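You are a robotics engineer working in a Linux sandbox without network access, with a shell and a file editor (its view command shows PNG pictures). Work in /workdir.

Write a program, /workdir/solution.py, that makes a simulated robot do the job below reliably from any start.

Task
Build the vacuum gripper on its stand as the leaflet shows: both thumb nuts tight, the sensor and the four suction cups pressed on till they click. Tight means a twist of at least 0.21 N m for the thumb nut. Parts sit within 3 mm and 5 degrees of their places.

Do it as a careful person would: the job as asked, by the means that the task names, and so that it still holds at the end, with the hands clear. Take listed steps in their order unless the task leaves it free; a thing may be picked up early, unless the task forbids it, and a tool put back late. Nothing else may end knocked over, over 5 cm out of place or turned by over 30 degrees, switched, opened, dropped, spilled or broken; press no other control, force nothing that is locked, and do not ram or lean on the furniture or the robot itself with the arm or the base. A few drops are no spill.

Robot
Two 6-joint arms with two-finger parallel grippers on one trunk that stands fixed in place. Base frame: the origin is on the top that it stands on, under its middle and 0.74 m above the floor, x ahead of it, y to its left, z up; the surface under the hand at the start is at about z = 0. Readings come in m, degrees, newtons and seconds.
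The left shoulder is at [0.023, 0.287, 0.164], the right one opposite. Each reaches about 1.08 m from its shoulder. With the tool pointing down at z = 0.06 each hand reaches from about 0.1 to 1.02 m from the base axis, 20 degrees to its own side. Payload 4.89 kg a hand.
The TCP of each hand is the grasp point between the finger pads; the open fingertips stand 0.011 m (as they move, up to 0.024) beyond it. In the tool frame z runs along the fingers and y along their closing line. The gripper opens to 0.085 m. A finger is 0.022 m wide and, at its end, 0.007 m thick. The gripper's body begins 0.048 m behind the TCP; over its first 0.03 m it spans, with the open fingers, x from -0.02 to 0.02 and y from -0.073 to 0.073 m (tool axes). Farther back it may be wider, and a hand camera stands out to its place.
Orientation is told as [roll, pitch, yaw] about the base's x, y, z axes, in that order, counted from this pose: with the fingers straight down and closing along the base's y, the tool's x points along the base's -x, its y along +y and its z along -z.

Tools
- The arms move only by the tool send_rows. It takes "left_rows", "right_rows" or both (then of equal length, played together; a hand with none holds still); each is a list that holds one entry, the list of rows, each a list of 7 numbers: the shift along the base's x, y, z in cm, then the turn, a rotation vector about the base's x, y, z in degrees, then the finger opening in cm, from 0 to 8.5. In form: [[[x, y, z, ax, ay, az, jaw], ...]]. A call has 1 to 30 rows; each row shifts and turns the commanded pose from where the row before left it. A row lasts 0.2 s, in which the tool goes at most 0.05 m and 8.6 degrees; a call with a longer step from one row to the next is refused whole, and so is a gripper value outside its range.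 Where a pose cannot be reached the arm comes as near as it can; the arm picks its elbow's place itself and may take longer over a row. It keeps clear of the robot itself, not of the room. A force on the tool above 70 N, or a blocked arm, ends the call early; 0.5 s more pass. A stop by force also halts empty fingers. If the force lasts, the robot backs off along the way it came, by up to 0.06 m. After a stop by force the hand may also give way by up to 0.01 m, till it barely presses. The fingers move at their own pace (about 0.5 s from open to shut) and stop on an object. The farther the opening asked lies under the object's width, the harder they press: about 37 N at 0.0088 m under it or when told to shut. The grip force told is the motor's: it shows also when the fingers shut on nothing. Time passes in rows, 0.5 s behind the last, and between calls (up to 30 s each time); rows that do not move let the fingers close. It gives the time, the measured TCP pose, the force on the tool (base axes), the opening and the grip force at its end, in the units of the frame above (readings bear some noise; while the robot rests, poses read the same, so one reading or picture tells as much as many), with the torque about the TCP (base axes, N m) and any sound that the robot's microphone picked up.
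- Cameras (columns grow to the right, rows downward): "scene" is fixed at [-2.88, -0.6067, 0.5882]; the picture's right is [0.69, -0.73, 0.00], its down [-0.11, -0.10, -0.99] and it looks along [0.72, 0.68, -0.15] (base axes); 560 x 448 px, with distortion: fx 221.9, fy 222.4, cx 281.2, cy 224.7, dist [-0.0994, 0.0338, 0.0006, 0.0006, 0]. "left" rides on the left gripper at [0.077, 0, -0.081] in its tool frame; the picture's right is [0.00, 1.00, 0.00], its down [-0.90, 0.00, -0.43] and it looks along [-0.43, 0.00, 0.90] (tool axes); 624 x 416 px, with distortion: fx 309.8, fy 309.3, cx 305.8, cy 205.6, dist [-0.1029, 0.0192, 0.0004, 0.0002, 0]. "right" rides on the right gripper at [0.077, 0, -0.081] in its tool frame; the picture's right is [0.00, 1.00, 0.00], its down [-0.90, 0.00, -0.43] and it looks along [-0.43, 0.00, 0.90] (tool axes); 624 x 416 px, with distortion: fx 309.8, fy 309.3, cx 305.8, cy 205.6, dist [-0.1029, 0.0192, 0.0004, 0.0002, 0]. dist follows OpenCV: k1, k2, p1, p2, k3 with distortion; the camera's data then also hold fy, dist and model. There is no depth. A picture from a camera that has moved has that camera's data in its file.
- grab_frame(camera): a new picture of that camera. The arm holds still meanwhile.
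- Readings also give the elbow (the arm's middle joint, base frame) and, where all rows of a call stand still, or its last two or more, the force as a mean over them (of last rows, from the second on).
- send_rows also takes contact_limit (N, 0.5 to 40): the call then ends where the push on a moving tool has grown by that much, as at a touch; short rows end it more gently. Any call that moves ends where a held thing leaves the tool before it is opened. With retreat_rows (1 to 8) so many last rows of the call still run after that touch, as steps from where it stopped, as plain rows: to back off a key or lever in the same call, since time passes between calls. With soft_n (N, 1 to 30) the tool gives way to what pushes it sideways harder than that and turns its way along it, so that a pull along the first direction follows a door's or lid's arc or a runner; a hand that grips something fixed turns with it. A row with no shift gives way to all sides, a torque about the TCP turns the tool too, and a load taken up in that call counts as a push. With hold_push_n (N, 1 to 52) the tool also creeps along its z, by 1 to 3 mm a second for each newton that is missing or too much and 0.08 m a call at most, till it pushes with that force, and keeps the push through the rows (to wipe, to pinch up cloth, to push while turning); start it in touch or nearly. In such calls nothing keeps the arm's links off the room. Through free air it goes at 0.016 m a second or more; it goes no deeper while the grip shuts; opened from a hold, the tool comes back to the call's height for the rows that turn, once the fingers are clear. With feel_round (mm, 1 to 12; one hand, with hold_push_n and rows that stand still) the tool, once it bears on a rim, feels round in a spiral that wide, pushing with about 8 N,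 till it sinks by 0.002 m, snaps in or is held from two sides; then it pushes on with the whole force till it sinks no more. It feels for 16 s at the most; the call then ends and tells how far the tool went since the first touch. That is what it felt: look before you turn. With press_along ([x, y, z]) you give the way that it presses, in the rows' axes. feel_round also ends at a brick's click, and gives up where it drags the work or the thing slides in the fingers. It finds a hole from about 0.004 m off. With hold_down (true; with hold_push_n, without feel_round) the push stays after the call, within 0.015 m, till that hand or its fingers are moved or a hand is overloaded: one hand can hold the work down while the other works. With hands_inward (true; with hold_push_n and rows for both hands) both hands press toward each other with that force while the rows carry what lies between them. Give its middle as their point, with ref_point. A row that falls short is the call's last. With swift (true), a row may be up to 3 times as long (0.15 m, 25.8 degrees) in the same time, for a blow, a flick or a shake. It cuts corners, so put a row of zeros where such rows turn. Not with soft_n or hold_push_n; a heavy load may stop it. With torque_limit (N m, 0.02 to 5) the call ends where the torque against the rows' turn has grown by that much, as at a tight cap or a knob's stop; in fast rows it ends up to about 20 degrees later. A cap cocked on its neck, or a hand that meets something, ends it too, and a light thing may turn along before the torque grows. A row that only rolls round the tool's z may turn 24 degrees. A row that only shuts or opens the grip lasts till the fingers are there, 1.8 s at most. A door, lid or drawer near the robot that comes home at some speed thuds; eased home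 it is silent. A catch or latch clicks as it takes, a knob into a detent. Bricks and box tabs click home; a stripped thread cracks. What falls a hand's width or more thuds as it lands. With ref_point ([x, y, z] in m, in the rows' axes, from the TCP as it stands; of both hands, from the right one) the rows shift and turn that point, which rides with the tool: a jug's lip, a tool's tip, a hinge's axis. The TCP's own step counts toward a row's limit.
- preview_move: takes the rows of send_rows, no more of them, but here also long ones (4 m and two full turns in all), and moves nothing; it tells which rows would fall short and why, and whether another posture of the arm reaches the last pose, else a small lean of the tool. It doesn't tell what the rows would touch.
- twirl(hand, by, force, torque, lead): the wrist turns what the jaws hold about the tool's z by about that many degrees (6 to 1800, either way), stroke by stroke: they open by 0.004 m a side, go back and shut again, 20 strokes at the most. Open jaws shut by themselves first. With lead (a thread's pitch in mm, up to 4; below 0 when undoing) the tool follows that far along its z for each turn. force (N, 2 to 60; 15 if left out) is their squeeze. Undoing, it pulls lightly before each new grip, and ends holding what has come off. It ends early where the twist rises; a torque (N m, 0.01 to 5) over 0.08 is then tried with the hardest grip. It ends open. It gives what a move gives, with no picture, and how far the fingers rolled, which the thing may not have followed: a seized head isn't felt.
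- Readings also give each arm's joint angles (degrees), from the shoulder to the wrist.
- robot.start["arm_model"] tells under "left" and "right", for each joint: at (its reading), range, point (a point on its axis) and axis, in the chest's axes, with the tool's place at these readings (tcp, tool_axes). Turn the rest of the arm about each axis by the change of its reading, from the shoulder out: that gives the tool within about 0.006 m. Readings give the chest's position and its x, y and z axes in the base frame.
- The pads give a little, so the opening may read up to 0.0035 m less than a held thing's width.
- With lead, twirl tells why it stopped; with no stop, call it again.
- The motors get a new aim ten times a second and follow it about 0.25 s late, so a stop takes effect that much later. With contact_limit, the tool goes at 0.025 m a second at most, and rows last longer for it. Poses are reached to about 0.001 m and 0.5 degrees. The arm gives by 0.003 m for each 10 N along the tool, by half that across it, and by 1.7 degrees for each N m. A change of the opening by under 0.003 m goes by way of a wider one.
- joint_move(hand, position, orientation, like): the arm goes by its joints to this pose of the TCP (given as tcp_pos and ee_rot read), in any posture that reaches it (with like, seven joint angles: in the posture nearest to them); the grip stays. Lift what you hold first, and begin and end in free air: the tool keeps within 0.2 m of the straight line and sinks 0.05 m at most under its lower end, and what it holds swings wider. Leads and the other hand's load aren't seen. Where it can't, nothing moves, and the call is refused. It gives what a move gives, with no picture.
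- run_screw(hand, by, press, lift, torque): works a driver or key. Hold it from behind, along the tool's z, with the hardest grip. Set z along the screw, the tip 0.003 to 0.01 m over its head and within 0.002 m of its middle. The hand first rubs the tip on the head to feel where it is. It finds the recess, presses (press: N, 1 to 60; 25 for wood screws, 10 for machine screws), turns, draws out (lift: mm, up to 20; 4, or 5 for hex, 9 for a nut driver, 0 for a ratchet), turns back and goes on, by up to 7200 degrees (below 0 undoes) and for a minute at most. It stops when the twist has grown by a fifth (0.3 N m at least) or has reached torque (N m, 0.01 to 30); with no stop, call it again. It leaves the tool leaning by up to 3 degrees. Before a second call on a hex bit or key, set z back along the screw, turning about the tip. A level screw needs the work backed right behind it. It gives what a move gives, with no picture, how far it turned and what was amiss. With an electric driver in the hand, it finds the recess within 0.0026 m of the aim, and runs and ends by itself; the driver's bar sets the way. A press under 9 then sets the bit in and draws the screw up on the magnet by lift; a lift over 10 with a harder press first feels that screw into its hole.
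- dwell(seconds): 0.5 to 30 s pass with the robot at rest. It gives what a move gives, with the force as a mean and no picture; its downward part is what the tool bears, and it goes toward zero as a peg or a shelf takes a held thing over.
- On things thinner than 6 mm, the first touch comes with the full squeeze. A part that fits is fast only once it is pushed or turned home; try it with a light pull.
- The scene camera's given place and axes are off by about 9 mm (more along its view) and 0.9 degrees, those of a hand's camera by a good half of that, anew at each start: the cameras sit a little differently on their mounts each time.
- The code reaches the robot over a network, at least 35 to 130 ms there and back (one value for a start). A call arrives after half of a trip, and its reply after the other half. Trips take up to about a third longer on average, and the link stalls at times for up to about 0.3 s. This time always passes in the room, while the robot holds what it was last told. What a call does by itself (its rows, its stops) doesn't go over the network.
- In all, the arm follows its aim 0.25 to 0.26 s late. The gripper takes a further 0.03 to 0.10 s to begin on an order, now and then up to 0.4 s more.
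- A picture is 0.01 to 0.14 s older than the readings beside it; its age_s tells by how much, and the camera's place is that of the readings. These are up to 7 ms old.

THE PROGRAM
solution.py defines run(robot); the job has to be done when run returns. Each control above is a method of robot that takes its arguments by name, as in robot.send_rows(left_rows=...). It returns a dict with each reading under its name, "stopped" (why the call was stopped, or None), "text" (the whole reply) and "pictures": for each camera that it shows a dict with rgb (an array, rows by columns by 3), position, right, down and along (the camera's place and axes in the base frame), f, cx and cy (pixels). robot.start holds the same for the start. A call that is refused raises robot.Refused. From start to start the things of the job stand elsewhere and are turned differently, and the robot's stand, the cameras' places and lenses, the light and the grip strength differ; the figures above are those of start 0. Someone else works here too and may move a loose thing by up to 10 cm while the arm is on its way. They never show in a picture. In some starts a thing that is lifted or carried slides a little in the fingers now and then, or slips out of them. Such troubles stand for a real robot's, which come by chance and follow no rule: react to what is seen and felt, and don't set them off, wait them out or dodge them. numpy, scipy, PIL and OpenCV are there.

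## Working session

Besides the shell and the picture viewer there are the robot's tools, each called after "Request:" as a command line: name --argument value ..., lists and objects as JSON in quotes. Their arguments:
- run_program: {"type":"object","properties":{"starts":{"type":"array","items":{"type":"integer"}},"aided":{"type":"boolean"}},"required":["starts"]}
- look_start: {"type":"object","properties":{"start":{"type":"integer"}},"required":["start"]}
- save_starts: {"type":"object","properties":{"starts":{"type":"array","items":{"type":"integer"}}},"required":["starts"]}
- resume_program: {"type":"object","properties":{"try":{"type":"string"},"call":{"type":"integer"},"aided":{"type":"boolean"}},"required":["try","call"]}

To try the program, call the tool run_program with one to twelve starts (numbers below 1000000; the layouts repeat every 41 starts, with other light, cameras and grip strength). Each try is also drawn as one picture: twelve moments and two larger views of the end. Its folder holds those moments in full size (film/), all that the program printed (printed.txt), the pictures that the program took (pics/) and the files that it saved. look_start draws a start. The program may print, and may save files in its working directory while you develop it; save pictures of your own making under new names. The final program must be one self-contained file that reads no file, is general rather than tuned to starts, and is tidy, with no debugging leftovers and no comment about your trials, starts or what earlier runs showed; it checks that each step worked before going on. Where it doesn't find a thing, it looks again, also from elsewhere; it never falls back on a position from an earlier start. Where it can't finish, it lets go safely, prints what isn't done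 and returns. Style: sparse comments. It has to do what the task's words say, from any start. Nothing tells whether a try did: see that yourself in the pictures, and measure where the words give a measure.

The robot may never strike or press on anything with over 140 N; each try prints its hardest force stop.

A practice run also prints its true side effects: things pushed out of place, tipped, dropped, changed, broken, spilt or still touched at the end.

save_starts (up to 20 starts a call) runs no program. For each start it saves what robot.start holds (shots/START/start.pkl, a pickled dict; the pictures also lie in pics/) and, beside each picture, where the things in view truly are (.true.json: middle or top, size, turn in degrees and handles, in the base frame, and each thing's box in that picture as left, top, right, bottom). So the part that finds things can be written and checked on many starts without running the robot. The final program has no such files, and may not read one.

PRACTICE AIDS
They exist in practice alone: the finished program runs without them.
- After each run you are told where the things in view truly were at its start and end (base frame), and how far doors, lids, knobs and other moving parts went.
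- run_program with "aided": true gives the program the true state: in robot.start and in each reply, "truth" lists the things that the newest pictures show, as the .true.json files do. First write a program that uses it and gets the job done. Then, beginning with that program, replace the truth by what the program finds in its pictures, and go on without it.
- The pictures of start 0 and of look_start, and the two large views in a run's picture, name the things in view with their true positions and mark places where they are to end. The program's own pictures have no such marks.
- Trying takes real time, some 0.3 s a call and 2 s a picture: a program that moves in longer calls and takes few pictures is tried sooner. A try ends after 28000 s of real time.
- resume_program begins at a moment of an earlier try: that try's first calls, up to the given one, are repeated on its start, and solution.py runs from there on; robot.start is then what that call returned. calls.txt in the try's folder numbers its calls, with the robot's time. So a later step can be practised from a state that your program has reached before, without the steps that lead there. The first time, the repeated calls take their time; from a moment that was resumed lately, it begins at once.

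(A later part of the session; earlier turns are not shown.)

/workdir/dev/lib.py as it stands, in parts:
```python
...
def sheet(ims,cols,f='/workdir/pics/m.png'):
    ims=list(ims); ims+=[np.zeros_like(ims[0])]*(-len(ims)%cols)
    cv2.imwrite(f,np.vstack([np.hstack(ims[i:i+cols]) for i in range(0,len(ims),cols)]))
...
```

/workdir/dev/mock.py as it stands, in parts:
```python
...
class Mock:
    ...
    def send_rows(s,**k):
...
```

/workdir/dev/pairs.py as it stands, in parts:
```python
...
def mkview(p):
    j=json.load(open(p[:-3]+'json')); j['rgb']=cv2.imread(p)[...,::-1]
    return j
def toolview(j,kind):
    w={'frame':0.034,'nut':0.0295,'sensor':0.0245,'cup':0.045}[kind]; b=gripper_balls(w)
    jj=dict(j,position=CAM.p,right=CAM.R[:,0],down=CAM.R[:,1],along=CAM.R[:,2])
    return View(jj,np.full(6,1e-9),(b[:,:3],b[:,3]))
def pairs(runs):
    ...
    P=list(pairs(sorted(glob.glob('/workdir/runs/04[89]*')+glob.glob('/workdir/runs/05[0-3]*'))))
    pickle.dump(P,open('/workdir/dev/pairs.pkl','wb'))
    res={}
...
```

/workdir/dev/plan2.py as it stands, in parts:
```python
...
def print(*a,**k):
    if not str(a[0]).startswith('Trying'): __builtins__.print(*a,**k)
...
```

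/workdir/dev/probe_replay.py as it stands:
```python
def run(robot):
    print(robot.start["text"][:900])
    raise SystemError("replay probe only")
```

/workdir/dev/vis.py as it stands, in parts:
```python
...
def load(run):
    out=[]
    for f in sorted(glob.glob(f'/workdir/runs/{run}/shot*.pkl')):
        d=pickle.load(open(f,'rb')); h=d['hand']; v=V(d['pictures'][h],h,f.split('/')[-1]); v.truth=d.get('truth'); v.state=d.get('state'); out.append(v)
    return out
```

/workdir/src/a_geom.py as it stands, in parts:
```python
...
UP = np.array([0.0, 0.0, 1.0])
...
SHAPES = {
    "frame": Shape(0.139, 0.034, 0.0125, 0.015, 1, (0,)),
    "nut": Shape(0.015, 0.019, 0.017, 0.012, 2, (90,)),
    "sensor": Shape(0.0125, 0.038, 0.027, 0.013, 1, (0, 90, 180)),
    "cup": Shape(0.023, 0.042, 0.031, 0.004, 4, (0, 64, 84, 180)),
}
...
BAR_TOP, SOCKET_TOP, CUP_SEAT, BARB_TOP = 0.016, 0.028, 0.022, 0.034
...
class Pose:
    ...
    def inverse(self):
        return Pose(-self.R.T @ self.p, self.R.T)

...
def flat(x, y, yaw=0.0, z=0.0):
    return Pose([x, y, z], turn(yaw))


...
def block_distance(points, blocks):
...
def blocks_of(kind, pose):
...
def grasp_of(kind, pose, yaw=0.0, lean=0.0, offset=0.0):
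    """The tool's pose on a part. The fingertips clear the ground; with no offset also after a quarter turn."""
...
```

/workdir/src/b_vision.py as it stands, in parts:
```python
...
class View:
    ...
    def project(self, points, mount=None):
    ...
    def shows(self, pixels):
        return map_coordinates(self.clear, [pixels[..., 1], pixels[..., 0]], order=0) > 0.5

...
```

```bash
cd /workdir; cat > dev/pairs2.py <<'E'
__name__='x'
exec(open('/workdir/dev/pairs.py').read())
P=pickle.load(open('/workdir/dev/pairs.pkl','rb'))
sel=['049_start77/pics/117','049_start70/pics/132','052_start101/pics/116','052_start94/pics/313','052_start94/pics/339','049_start77/pics/203','051_start91/pics/494','049_start69/pics/420','051_start89/pics/342','051_start85/pics/358','049_start69/pics/400','051_start82/pics/303','051_start88/pics/293','049_start73/pics/177','049_start69/pics/333','053_start59/pics/251']
ims=[]
for s in sel:
    for k,a,b in P:
        if s in a:
            for p in (a,b):
                im=cv2.resize(cv2.imread(p)[195:355,226:386],(224,224),interpolation=cv2.INTER_CUBIC); cv2.putText(im,s[9:].replace('/pics',''),(3,14),0,0.5,(0,255,255),1); ims.append(im)
sheet(ims,8)
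E
python3 dev/pairs2.py; cp dev/probe_replay.py solution.py
```

```text
(no output)
```

View /workdir/pics/m.png

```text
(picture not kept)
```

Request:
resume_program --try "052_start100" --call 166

```text
start 100: the program crashed; ended at 432 s after 0 calls; force stops 0; side effects: none; picture: runs/056_start100/film.png
truly, at the start (base frame, m): gripper frame middle [0.403, 0.427, 0.017], turned 163.0 degrees; suction cup middle [0.389, -0.308, 0.021], turned -37.0 degrees; leaflet middle [0.558, 0.079, 0.133], turned -87.0 degrees; sensor rest middle [0.4, -0.16, 0.007], turned -90.0 degrees; parts bin middle [0.675, -0.36, 0.038], turned -92.0 degrees
truly, at the end (base frame, m): gripper frame middle [0.294, 0.099, 0.063], turned 90.0 degrees; thumb nut middle [0.295, 0.05, 0.071], turned -116.0 degrees; carton sensor middle [0.327, -0.15, 0.019], turned -163.0 degrees; suction cup middle [0.225, -0.148, 0.021], turned 31.0 degrees; sensor rest middle [0.4, -0.16, 0.007], turned -90.0 degrees; leaflet middle [0.558, 0.079, 0.133], turned -87.0 degrees
time_s: 431.9
left_tcp_pos: [0.401, 0.6699, 0.3748]
left_ee_rot: [-0.5, -0.1, 54.9]
left_wrist_force: [-0.5, -1.1, -0.2]
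left_mean force: [-0.06, -0.15, -0.05]
left_moment: [0.0, 0.02, -0.01]
left_gripper_width: 0.0557
left_finger_force: 0.1
left_joint angles: [-55.0, -12.2, 0.0, 96.8, 84.6, 89.5, -0.1]
left_elbow: [0.0134, 0.3398, 0.5815]
right_tcp_pos: [0.2954, 0.0499, 0.093]
right_ee_rot: [-0.3, -0.8, -40.9]
right_wrist_force: [-0.1, -0.4, -0.1]
right_mean force: [-0.06, 0.02, 0.09]
right_moment: [0.01, 0.0, 0.0]
right_gripper_width: 0.0453
right_finger_force: 0.0
right_joint angles: [49.0, 13.8, 0.0, 114.2, 127.7, 90.8, 89.9]
right_elbow: [0.1219, -0.3405, 0.579]
chest position: [0.0001, -0.0001, 0.1639]
chest axes: [[1.0, 0.0, 0.0], [0.0, 1.0, 0.0], [0.0, 0.0, 1.0]]
fingers rolled: 1042.0
strokes: 8
stopped: the twist at the wrist rose to the torque asked for
Traceback (most recent call last):
  File "solution.py", line 3, in run
    raise SystemError("replay probe only")
SystemError: replay probe only
```

```bash
cd /workdir; cp bak/sol_final2.py solution.py
```

```text
(no output)
```

```bash
cd /workdir; cp dev/probe_replay.py solution.py
```

```text
(no output)
```

Request:
resume_program --try "052_start100" --call 192

```text
start 100: the program crashed; ended at 483 s after 0 calls; force stops 0; side effects: vg nut2 is still touched; picture: runs/057_start100/film.png
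truly, at the start (base frame, m): gripper frame middle [0.403, 0.427, 0.017], turned 163.0 degrees; suction cup middle [0.389, -0.308, 0.021], turned -37.0 degrees; leaflet middle [0.558, 0.079, 0.133], turned -87.0 degrees; sensor rest middle [0.4, -0.16, 0.007], turned -90.0 degrees; parts bin middle [0.675, -0.36, 0.038], turned -92.0 degrees
truly, at the end (base frame, m): gripper frame middle [0.294, 0.099, 0.063], turned 90.0 degrees; leaflet middle [0.558, 0.079, 0.133], turned -87.0 degrees
time_s: 482.9
left_tcp_pos: [0.2951, 0.1507, 0.097]
left_ee_rot: [-0.2, 0.7, -90.6]
left_wrist_force: [-0.8, -1.0, 0.4]
left_mean force: [-0.43, 0.8, 7.44]
left_moment: [0.01, 0.04, -0.02]
left_gripper_width: 0.0293
left_finger_force: 32.3
left_joint angles: [27.3, -9.9, 0.0, 138.2, 127.8, 90.6, -63.3]
left_elbow: [-0.0086, 0.4448, 0.5855]
right_tcp_pos: [0.4014, -0.6739, 0.3715]
right_ee_rot: [0.0, 0.0, -54.9]
right_wrist_force: [-0.1, -0.4, -0.1]
right_mean force: [-0.04, 0.01, 0.05]
right_moment: [0.01, 0.0, 0.0]
right_gripper_width: 0.0505
right_finger_force: 0.0
right_joint angles: [-55.0, -11.8, 0.0, 96.9, 85.1, 90.0, -0.1]
right_elbow: [0.0169, -0.3465, 0.582]
left joints allow a turn about the tool's z of: [110.0, -230.0]
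the left tool went since the first touch: [0.0001, -0.0003, -0.0002]
chest position: [0.0001, -0.0001, 0.1639]
chest axes: [[1.0, 0.0, 0.0], [0.0, 1.0, 0.0], [0
Traceback (most recent call last):
  File "solution.py", line 3, in run
    raise SystemError("replay probe only")
SystemError: replay probe only
```

```bash
cd /workdir; cp bak/sol_final2.py solution.py; sed -n 166,206p runs/052_start100/calls.txt | awk '{printf "%s:%s%.1f ", $1, substr($4,1,1), $2-t; t=$2}'
```

```text
166:t431.9 167:s0.8 168:s4.4 169:s1.5 170:s2.8 171:s1.0 172:s2.2 173:s6.7 174:s5.9 175:g0.1 176:p0.3 177:s1.6 178:g0.1 179:s1.0 180:s2.6 181:s1.5 182:g0.1 183:s2.1 184:s2.1 185:p0.1 186:s3.2 187:g0.1 188:s1.8 189:s1.2 190:s1.3 191:s1.5 192:s5.0 193:t60.7 194:s1.3 195:s3.2 196:t69.2 197:s1.3 198:s3.2 199:t11.8 200:s1.3 201:s1.4 202:s1.0 203:s1.2 204:s1.0 205:s2.2 206:s1.6 
```

```bash
cd /workdir; cat > dev/probe_replay.py <<'E'
def run(robot):
    print("\n".join(l for l in robot.start["text"].split("\n") if not l.startswith(("right", "chest"))))
    raise SystemError("replay probe only")
E
cp dev/probe_replay.py solution.py
```

```text
(no output)
```

Request:
resume_program --try "052_start100" --call 202

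```text
start 100: the program crashed; ended at 637 s after 0 calls; force stops 1, the hardest at 70 N; side effects: vg nut2 is still touched; picture: runs/058_start100/film.png
truly, at the start (base frame, m): gripper frame middle [0.403, 0.427, 0.017], turned 163.0 degrees; suction cup middle [0.389, -0.308, 0.021], turned -37.0 degrees; leaflet middle [0.558, 0.079, 0.133], turned -87.0 degrees; sensor rest middle [0.4, -0.16, 0.007], turned -90.0 degrees; parts bin middle [0.675, -0.36, 0.038], turned -92.0 degrees
truly, at the end (base frame, m): gripper frame middle [0.294, 0.099, 0.063], turned 90.0 degrees; thumb nut middle [0.295, 0.05, 0.071], turned -117.0 degrees; thumb nut middle [0.295, 0.15, 0.071], turned 23.0 degrees; leaflet middle [0.558, 0.079, 0.133], turned -87.0 degrees
time_s: 637.3
left_tcp_pos: [0.2951, 0.1506, 0.0884]
left_ee_rot: [-0.4, -0.8, -89.2]
left_wrist_force: [-0.2, -1.2, -0.2]
left_mean force: [0.44, -0.49, -1.05]
left_moment: [-0.04, 0.1, 0.02]
left_gripper_width: 0.0297
left_finger_force: 32.3
left_joint angles: [26.2, -9.4, 0.0, 139.6, 130.2, 89.1, -63.0]
left_elbow: [-0.0066, 0.4418, 0.5855]
left joints allow a turn about the tool's z of: [110.0, -230.0]
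stops so far: 1, the hardest at 70 N
stopped in row 1 (left hand): the force on the tool passed its limit at 70 N (the readings are from after the stop); the commanded pose is now the measured one
Traceback (most recent call last):
  File "solution.py", line 3, in run
    raise SystemError("replay probe only")
SystemError: replay probe only
```

```bash
cd /workdir; cp bak/sol_final2.py solution.py
```

```text
(no output)
```

```bash
cd /workdir; cat > solution.py <<'E'
def show(s):
    print({k[5:]: s[k] for k in s if k.startswith("left") and "joint" not in k and "elbow" not in k}, s["stopped"])
def run(robot):
    show(robot.start)
    for jaw in (3.4, 2.9, 2.4, 0, 4.6, 0, 4.6, 0):
        show(robot.send_rows(left_rows=[[[0, 0, 0, 0, 0, 0, jaw]]]))
    raise SystemError("replay probe only")
E
```

```text
(no output)
```

Request:
resume_program --try "052_start100" --call 201

```text
start 100: the program crashed; ended at 645 s after 8 calls; force stops 0; side effects: vg nut2 is still touched; picture: runs/059_start100/film.png
truly, at the start (base frame, m): gripper frame middle [0.403, 0.427, 0.017], turned 163.0 degrees; suction cup middle [0.389, -0.308, 0.021], turned -37.0 degrees; leaflet middle [0.558, 0.079, 0.133], turned -87.0 degrees; sensor rest middle [0.4, -0.16, 0.007], turned -90.0 degrees; parts bin middle [0.675, -0.36, 0.038], turned -92.0 degrees
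truly, at the end (base frame, m): gripper frame middle [0.294, 0.099, 0.063], turned 90.0 degrees; thumb nut middle [0.295, 0.05, 0.071], turned -117.0 degrees; thumb nut middle [0.295, 0.15, 0.071], turned 23.0 degrees; leaflet middle [0.558, 0.079, 0.133], turned -87.0 degrees
{'tcp_pos': [0.2959, 0.15, 0.0887], 'ee_rot': [-0.5, -0.7, -89.2], 'wrist_force': [-0.5, -1.1, -0.2], 'moment': [-0.01, -0.02, -0.01], 'gripper_width': 0.046, 'finger_force': 0.1} None
{'tcp_pos': [0.2954, 0.1504, 0.0886], 'ee_rot': [-0.5, -0.7, -89.3], 'wrist_force': [0.0, 0.3, -0.2], 'mean force': [0.09, -0.16, 0.22], 'moment': [0.02, -0.02, 0.0], 'gripper_width': 0.034, 'finger_force': 0.0} None
{'tcp_pos': [0.2953, 0.1505, 0.0885], 'ee_rot': [-0.5, -0.7, -89.3], 'wrist_force': [-0.8, 0.0, 0.1], 'mean force': [-0.6, 0.15, 0.3], 'moment': [0.01, 0.05, 0.02], 'gripper_width': 0.0298, 'finger_force': 1.2} None
{'tcp_pos': [0.2952, 0.1505, 0.0885], 'ee_rot': [-0.5, -0.8, -89.3], 'wrist_force': [0.7, 0.2, -0.2], 'mean force': [-0.32, 0.26, 0.19], 'moment': [0.01, 0.01, -0.06], 'gripper_width': 0.0298, 'finger_force': 18.5} None
{'tcp_pos': [0.2952, 0.1505, 0.0885], 'ee_rot': [-0.5, -0.8, -89.2], 'wrist_force': [0.2, 0.6, 0.0], 'mean force': [-0.19, 0.06, 0.3], 'moment': [-0.01, -0.09, -0.01], 'gripper_width': 0.0298, 'finger_force': 32.2} None
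{'tcp_pos': [0.2952, 0.1505, 0.0886], 'ee_rot': [-0.5, -0.8, -89.2], 'wrist_force': [0.3, -0.1, 1.0], 'mean force': [-0.03, 0.08, -0.13], 'moment': [0.02, 0.0, -0.01], 'gripper_width': 0.0463, 'finger_force': 0.2} None
{'tcp_pos': [0.2952, 0.1505, 0.0887], 'ee_rot': [-0.4, -0.8, -89.2], 'wrist_force': [0.4, 0.7, 1.1], 'mean force': [0.09, -0.1, 0.21], 'moment': [-0.01, -0.01, 0.03], 'gripper_width': 0.0293, 'finger_force': 32.8} None
{'tcp_pos': [0.2952, 0.1505, 0.0887], 'ee_rot': [-0.4, -0.8, -89.2], 'wrist_force': [0.8, -0.4, 0.4], 'mean force': [-0.07, -0.2, -0.14], 'moment': [-0.02, 0.01, -0.01], 'gripper_width': 0.0462, 'finger_force': 0.1} None
{'tcp_pos': [0.2952, 0.1505, 0.0888], 'ee_rot': [-0.4, -0.8, -89.1], 'wrist_force': [0.0, -0.1, -0.7], 'mean force': [0.03, 0.03, 0.58], 'moment': [-0.01, -0.04, -0.04], 'gripper_width': 0.0298, 'finger_force': 33.0} None
Traceback (most recent call last):
  File "solution.py", line 7, in run
    raise SystemError("replay probe only")
SystemError: replay probe only
```

```bash
cd /workdir; cp bak/sol_final2.py solution.py; grep -n -A22 "^def gripper_balls" src/a_geom.py
```

```text
231:def gripper_balls(opening):
232-    """Spheres that cover the gripper, in the tool's axes; the first PALM of them its body and its camera."""
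233-    tip, half = fingertip(opening), opening / 2
234-    balls = [[0.082, 0, -0.098, 0.021], [0.052, 0, -0.114, 0.012], [-0.042, 0, -0.1, 0.024]]
235-    balls += [[0, 0, z, 0.04] for z in (-0.125, -0.165)]
236-    for s in (-1, 1):
237-        balls += [[x, s * (half + 0.006), tip - z, 0.007] for x in (-0.005, 0.005) for z in (0.007, 0.018, 0.03)]
238-        balls += [[0, s * (half + 0.008), tip - 0.043, 0.013], [0, s * (half + 0.018), tip - 0.06, 0.016],
239-                  [0, s * (0.04 + 0.4 * half), tip - 0.078, 0.016], [0, s * (0.046 + 0.2 * half), tip - 0.096, 0.017],
240-                  [0, s * 0.02, -0.073, 0.026]]
241-    return np.array(balls)
242-
243-
244-def span(kind, held):
245-    """The width of a part between the fingers, for its pose in the tool's axes."""
246-    return 2 * FRAME_BARS[0][2] if kind == "frame" else round(np.ptp(points_of(kind, held)[:, 1]), 3)
247-
248-
249-def opening_for(kind, held):
250-    return span(kind, held) + 0.021
251-
252-
253-def ways_up(part, tool):
```

```bash
cd /workdir; cat > dev/pairs3.py <<'E'
__name__='x'
exec(open('/workdir/dev/pairs.py').read())
from multiprocessing import Pool
P=pickle.load(open('/workdir/dev/pairs.pkl','rb'))
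P=[('nut' if any(s in a for s in ('049_start77/pics/117','049_start70/pics/132','052_start101/pics/116')) else k,a,b) for k,a,b in P]
def f_old(rgb):
    light=np.log(rgb+10); return cv2.GaussianBlur(light,(0,0),1)-cv2.GaussianBlur(light,(0,0),3)
def f_tanh(c):
    return lambda rgb: np.tanh(f_old(rgb)/c)
def f_ori(c,s=1.0):
    def f(rgb):
        light=cv2.GaussianBlur(np.log(rgb+10),(0,0),s)
        gy,gx=np.gradient(light,axis=(0,1)); e=((gx+1j*gy)**2).sum(-1); e=e/(abs(e)+c*c)
        return np.dstack([e.real,e.imag]).astype(np.float32)
    return f
F={'old':f_old,'tanh.03':f_tanh(0.03),'ori.02':f_ori(0.02),'ori.04':f_ori(0.04),'ori.07':f_ori(0.07)}
def slide(before,after,kind,held,f):
    shape=SHAPES[kind]; axis=np.linspace(-1.05,1.05,100)*shape.radius
    top=np.stack(np.meshgrid(axis,axis,BAR_TOP if kind=="frame" else shape.height-0.001),-1).reshape(-1,3)
    top=top[(block_distance(top,blocks_of(kind,flat(0,0)))<0.001)&before.shows(before.project(held(top)))]
    def tex(rgb,slides):
        px=before.project(held(top-slides[:,None,None]*UP)).astype(np.float32)
        return cv2.remap(f(rgb),px,None,cv2.INTER_LINEAR).reshape(len(slides),-1)
    slides=np.arange(-0.012,0.022,0.0005)
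    ag=np.corrcoef(tex(before.rgb,np.zeros(1)),tex(after,slides))[0,1:]
    i=ag.argmax(); return 1e3*slides[i],ag.max(),ag[abs(slides-slides[i])>0.005].max()
def one(t):
    kind,a,b=t; held=grasp_of(kind,flat(0,0)).inverse(); va=toolview(mkview(a),kind); rb=mkview(b)['rgb'].astype(np.float32)
    return {n:(*slide(va,rb,kind,held,f),slide(va,np.roll(rb,10,1),kind,held,f)[1]) for n,f in F.items()}
cv2.setNumThreads(1)
R=[one(t) for t in P]
for kind in SHAPES:
    for n in F:
        r=np.array([x[n] for x,t in zip(R,P) if t[0]==kind]); o=np.array([x['old'] for x,t in zip(R,P) if t[0]==kind])
        print(kind,n,'true',np.sort(r[:,1])[:4].round(2),np.median(r[:,1]).round(2),'second',np.percentile(r[:,2],[50,100]).round(2),'shifted',np.percentile(r[:,3],[50,95,100]).round(2),'slide diff',np.sort(abs(r[:,0]-o[:,0]))[-3:])
E
timeout 550 python3 dev/pairs3.py; sed -n 345,480p src/b_vision.py
```

```text
frame old true [0.66 0.68 0.69 0.72] 0.79 second [0.09 0.31] shifted [0.13 0.31 0.34] slide diff [0. 0. 0.]
frame tanh.03 true [0.56 0.58 0.58 0.59] 0.65 second [0.12 0.22] shifted [0.11 0.17 0.23] slide diff [0.  0.  0.5]
frame ori.02 true [0.46 0.51 0.52 0.52] 0.62 second [0.41 0.51] shifted [0.28 0.37 0.37] slide diff [0.5 0.5 0.5]
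frame ori.04 true [0.59 0.6  0.62 0.62] 0.73 second [0.44 0.56] shifted [0.29 0.38 0.43] slide diff [0.5 0.5 0.5]
frame ori.07 true [0.66 0.67 0.69 0.69] 0.8 second [0.42 0.55] shifted [0.28 0.34 0.46] slide diff [0.5 0.5 0.5]
nut old true [0.41 0.45 0.46 0.47] 0.7 second [0.12 0.27] shifted [0.1  0.15 0.2 ] slide diff [0. 0. 0.]
nut tanh.03 true [0.3  0.31 0.32 0.33] 0.56 second [0.12 0.24] shifted [0.11 0.2  0.27] slide diff [0.5 0.5 1. ]
nut ori.02 true [0.22 0.28 0.3  0.31] 0.5 second [0.17 0.4 ] shifted [0.18 0.29 0.32] slide diff [0.5 0.5 0.5]
nut ori.04 true [0.28 0.36 0.42 0.43] 0.61 second [0.19 0.42] shifted [0.19 0.26 0.34] slide diff [0.5 0.5 0.5]
nut ori.07 true [0.33 0.41 0.52 0.53] 0.68 second [0.2  0.41] shifted [0.18 0.24 0.36] slide diff [0.  0.5 0.5]
sensor old true [0.22 0.28 0.32 0.5 ] 0.79 second [0.13 0.41] shifted [0.1  0.19 0.2 ] slide diff [0. 0. 0.]
sensor tanh.03 true [0.25 0.31 0.37 0.4 ] 0.68 second [0.15 0.34] shifted [0.13 0.22 0.24] slide diff [0.5 0.5 1. ]
sensor ori.02 true [0.37 0.46 0.46 0.49] 0.64 second [0.22 0.39] shifted [0.3  0.39 0.46] slide diff [0.5 0.5 0.5]
sensor ori.04 true [0.5  0.51 0.53 0.56] 0.71 second [0.25 0.42] shifted [0.33 0.42 0.48] slide diff [0.5 0.5 0.5]
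sensor ori.07 true [0.53 0.53 0.6  0.61] 0.77 second [0.26 0.45] shifted [0.35 0.44 0.48] slide diff [0.5 0.5 0.5]
cup old true [0.04 0.24 0.29 0.38] 0.84 second [0.1  0.44] shifted [0.11 0.24 0.32] slide diff [0. 0. 0.]
cup tanh.03 true [0.08 0.27 0.28 0.32] 0.68 second [0.09 0.22] shifted [0.13 0.23 0.29] slide diff [0.5 0.5 0.5]
cup ori.02 true [0.15 0.26 0.27 0.27] 0.47 second [0.17 0.38] shifted [0.23 0.33 0.39] slide diff [0.5 0.5 1.5]
cup ori.04 true [0.21 0.3  0.44 0.47] 0.69 second [0.19 0.4 ] shifted [0.29 0.37 0.44] slide diff [0.5 0.5 1.5]
cup ori.07 true [0.28 0.33 0.53 0.56] 0.82 second [0.16 0.35] shifted [0.32 0.41 0.45] slide diff [0.5 0.5 1.5]
    if kind == "frame":
        askew = fit_silhouette(views, evidence, kind, pose, np.array([0.006] * 3 + [0.1] * 3), 4)[1]
        fits = [refine(views, kind, *start, (6, 3, 1.5)) for start in ((pose, FLAT), (askew, FREE))]
        return fits[fits[1][1] > fits[0][1] + 0.1][0]
    return pose


def stands_out(views, evidence, kind, pose):
    """Whether the pictures show the part's colour within its silhouette and little of it just outside."""
    middle = middle_of(kind, pose)
    rims = [view.cover([middle + 1.7 * (points_of(kind, pose) - middle)])
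            - view.cover([middle + 1.2 * (points_of(kind, pose) - middle)]) for view in views]
    outside = np.mean([cv2.mean(np.maximum(image, 0), rim)[0] for image, rim in zip(evidence, rims)])
    return silhouette_score(views, evidence, kind, pose) - outside > 0.3


def find_patches(view, image, kind, on_table):
    """Places where the evidence shows something of about a part's size."""
    mask = cv2.morphologyEx((image > 0.6).astype(np.uint8), cv2.MORPH_OPEN, np.ones((3, 3)))
    _, _, stats, centres = cv2.connectedComponentsWithStats(cv2.dilate(mask, np.ones((3, 3))))
    for area, centre in zip(stats[1:, cv2.CC_STAT_AREA], centres[1:]):
        point = view.onto(*centre, 0.018)
        if area > 40 and on_table(point):
            expected = view.cover([piece + point * [1, 1, 0] for piece in pieces_of(kind)]).sum()
            around = view.sample(["table", "orange"], circle(*point, SHAPES[kind].radius + 0.015, 48)[0])
            if 0.2 * expected < area < 2.5 * expected and (kind != "nut" or sum(around).mean() > 0.35):
                yield point


def kernel(inside, extent, yaw=0.0):
    """An averaging kernel over the region inside(x, y), turned by yaw."""
    n = int(extent / CELL) + 1
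    a, b = CELL * np.mgrid[-n:n + 1, -n:n + 1]
    mask = inside(np.cos(yaw) * a + np.sin(yaw) * b, np.cos(yaw) * b - np.sin(yaw) * a).astype(np.float32)
    return mask / mask.sum()


def mean_over(image, weights):
    return cv2.filter2D(image, -1, weights, borderType=cv2.BORDER_CONSTANT)


def find_small(view):
    """Cups, nuts, the sensor and its rest: patches of their colour and size with bare table round them."""
    found = []
    eye = view.camera().p
    for kind, colour, z, radius in (("cup", "green", 0.028, 0.023), ("sensor", "blue", 0.027, 0.0125),
                                    ("nut", "grey", 0.014, 0.015), ("rest", "grey", 0.008, 0.026)):
        mask = cv2.morphologyEx(view.colours[colour].astype(np.uint8), cv2.MORPH_CLOSE, np.ones((3, 3), np.uint8))
        for contour in cv2.findContours(mask, cv2.RETR_EXTERNAL, cv2.CHAIN_APPROX_SIMPLE)[0]:
            cv2.fillPoly(mask, [cv2.convexHull(contour) if kind == "sensor" else contour], 1)
        depth = cv2.GaussianBlur(cv2.distanceTransform(mask, cv2.DIST_L2, cv2.DIST_MASK_PRECISE), (0, 0), 0.7)
        for row, column in np.argwhere((depth > 3) & (depth == maximum_filter(depth, 11))):
            point = view.onto(column, row, z)
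            steep = apart(point, eye) / eye[2]
            size = (depth[row, column] + 0.3) * view.camera().inverse()(point)[2] / view.focal[0] / radius
            if steep > 1.3 or not 0.7 < size < 1.35:
                continue
            inner, near, far = (circle(*point, r, 48)[0] for r in (0.7 * radius, radius + 0.004, radius + 0.02))
            if kind != "sensor" and view.sample([colour], inner)[0].mean() < 0.7:
                continue
            table, clear, same = (m.mean() for m in view.sample(["table", "clear", colour], far))
            bare = table / max(clear, 0.6)
            inside = (abs(view.project(far) / view.middle - 1) < 1).all()
            table, clear = (m.mean() for m in view.sample(["table", "clear"], near))
            if inside and clear > 0.8 and (bare > 0.45 and same < 0.2 or table > 0.75):
                found.append(Seen(kind, flat(*point[:2]), bare - 0.4 * steep))
    return found


def blend(views, names, z):
    """Maps of how often a cell shows each colour, among the views that see it."""
    *sums, count = sum(np.array(view.from_above(list(names) + ["clear"], z)) for view in views)
    return [total / np.maximum(count, 1) for total in sums]


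def best_template(kind, layers, extent, yaws, valid=True):
    """The flat pose at which the weighted means of the maps over their regions sum highest."""
    best = Seen(kind, None, 0.0)
    for yaw in yaws:
        score = valid * sum(weight * mean_over(image, kernel(inside, extent, yaw)) for image, inside, weight in layers)
        cell = np.unravel_index(score.argmax(), score.shape)
        if score[cell] > best.score:
            best = Seen(kind, flat(*GRID[cell], yaw), float(score[cell]))
    return best


def find_frame(views):
    def bars(x, y, margin=0.0):
        return np.any([(abs(x - c) < hx + margin) & (abs(y) < hy + margin) for c, hx, hy in FRAME_BARS], 0)

    orange, = blend(views, ["orange"], 0.012)
    layers = [(orange, bars, 1.0), (orange, lambda x, y: bars(x, y, 0.025) & ~bars(x, y, 0.008), -1.0)]
    return best_template("frame", layers, 0.175, np.radians(np.arange(0, 180, 4)))


def find_stand(views):
    grey, table = blend(views, ["grey", "table"], DISC_TOP)
    layers = [(grey, lambda x, y: np.hypot(x, y) < DISC_RADIUS, 0.6),
              (table, lambda x, y: abs(np.hypot(x, y) - 0.085) < 0.015, 0.4)]
    return best_template("stand", layers, 0.1, [0.0])


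def find_bench(views, stand):
    """The table's axes: from the stand toward the wall, which may be ahead of the robot or behind it."""
    table, = blend(views, ["table"], 0.0)
    x, y = np.moveaxis(GRID - stand.p[:2], -1, 0)
    ahead = table[(x > TABLE_BEFORE + 0.06) & (x < TABLE_BEHIND + 0.01) & (abs(y) < TABLE_BESIDE)].mean()
    return flat(*stand.p[:2], 0 if ahead > 0.12 else np.pi)


def find_leaflet(views, bench):
    """The middle of the leaflet's foot, with x pointing to its back."""
    paper, table = blend(views, ["paper", "table"], 0.0)
    layers = [(paper, lambda x, y: (x > 0) & (x < 0.03) & (abs(y) < 0.21), 0.5),
              (table, lambda x, y: (x < 0) & (x > -0.03) & (abs(y) < 0.21), 0.3),
              (table, lambda x, y: (abs(x - 0.015) < 0.02) & (abs(abs(y) - 0.235) < 0.02), 0.2)]
    depth = (GRID - bench.p[:2]) @ bench.R[:2, 0]
    yaws = bench.yaw + np.radians(np.arange(-40, 41, 2.5))
    return best_template("leaflet", layers, 0.26, yaws, (depth > 0) & (depth < TABLE_BEHIND - 0.065))


def find_furniture(views, bench):
    """Blocks for the leaflet, wider where its ends are in doubt, and for the red bins."""
    leaflet = find_leaflet(views, bench)
    blocks = [b for y in ([0] if leaflet.score > 0.68 else [-0.13, 0.13])
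              for b in blocks_of("leaflet", leaflet.pose @ flat(0, y))]
    red = sum(view.from_above(["red"], 0.07)[0] * view.from_above(["red"], 0.01)[0] for view in views) > 0.5
    red = cv2.morphologyEx(red.astype(np.uint8), cv2.MORPH_CLOSE, np.ones((15, 15), np.uint8))
    for contour in cv2.findContours(red, cv2.RETR_EXTERNAL, cv2.CHAIN_APPROX_SIMPLE)[0]:
        if cv2.contourArea(contour) * CELL ** 2 > 0.001:
            cells = GRID[contour[:, 0, 1], contour[:, 0, 0]].astype(np.float32)
            middle, size, angle = cv2.minAreaRect(cells)
            blocks.append(block(flat(*middle, np.radians(angle)), 0, 0, size[0] / 2, size[1] / 2, 0.015, 0, 0.075))
    return blocks
```

```bash
cd /workdir; python3 - <<'E'
s=open('dev/pairs3.py').read()
i=s.index("F={"); j=s.index("\n",i)
s=s[:i]+"def f_chr(w):\n    def f(rgb):\n        d=f_old(rgb); return d-w*d.mean(-1,keepdims=True)\n    return f\nF={'old':f_old,'chr.7':f_chr(0.7),'chr.85':f_chr(0.85),'chr1':f_chr(1.0)}"+s[j:]
open('dev/pairs3.py','w').write(s)
E
timeout 550 python3 dev/pairs3.py
```

```text
frame old true [0.66 0.68 0.69 0.72] 0.79 second [0.09 0.31] shifted [0.13 0.31 0.34] slide diff [0. 0. 0.]
frame chr.7 true [0.67 0.67 0.68 0.7 ] 0.79 second [0.17 0.47] shifted [0.17 0.29 0.35] slide diff [0.  0.5 0.5]
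frame chr.85 true [0.62 0.63 0.65 0.67] 0.8 second [0.22 0.52] shifted [0.19 0.29 0.36] slide diff [0.5 0.5 0.5]
frame chr1 true [0.6  0.61 0.65 0.66] 0.81 second [0.24 0.5 ] shifted [0.19 0.3  0.37] slide diff [0.5 0.5 0.5]
nut old true [0.41 0.45 0.46 0.47] 0.7 second [0.12 0.27] shifted [0.1  0.15 0.2 ] slide diff [0. 0. 0.]
nut chr.7 true [0.14 0.15 0.16 0.16] 0.44 second [0.1  0.21] shifted [0.09 0.16 0.3 ] slide diff [ 5.   6.5 19. ]
nut chr.85 true [0.04 0.06 0.11 0.11] 0.29 second [0.12 0.22] shifted [0.09 0.27 0.36] slide diff [ 9.5 12.  18.5]
nut chr1 true [0.01 0.03 0.03 0.05] 0.23 second [0.12 0.36] shifted [0.14 0.38 0.43] slide diff [20.  20.  21.5]
sensor old true [0.22 0.28 0.32 0.5 ] 0.79 second [0.13 0.41] shifted [0.1  0.19 0.2 ] slide diff [0. 0. 0.]
sensor chr.7 true [0.5  0.51 0.55 0.55] 0.81 second [0.1  0.25] shifted [0.09 0.17 0.18] slide diff [0.  0.  0.5]
sensor chr.85 true [0.56 0.6  0.62 0.62] 0.81 second [0.11 0.25] shifted [0.11 0.18 0.2 ] slide diff [0.  0.5 0.5]
sensor chr1 true [0.57 0.6  0.63 0.67] 0.82 second [0.11 0.25] shifted [0.12 0.19 0.21] slide diff [0.  0.5 0.5]
cup old true [0.04 0.24 0.29 0.38] 0.84 second [0.1  0.44] shifted [0.11 0.24 0.32] slide diff [0. 0. 0.]
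cup chr.7 true [0.09 0.31 0.35 0.43] 0.82 second [0.06 0.35] shifted [0.11 0.23 0.29] slide diff [0.5 0.5 1.5]
cup chr.85 true [0.16 0.36 0.41 0.42] 0.81 second [0.06 0.27] shifted [0.12 0.22 0.29] slide diff [0.5 0.5 1.5]
cup chr1 true [0.21 0.4  0.4  0.4 ] 0.8 second [0.06 0.2 ] shifted [0.14 0.22 0.29] slide diff [0.5 1.  1.5]
```

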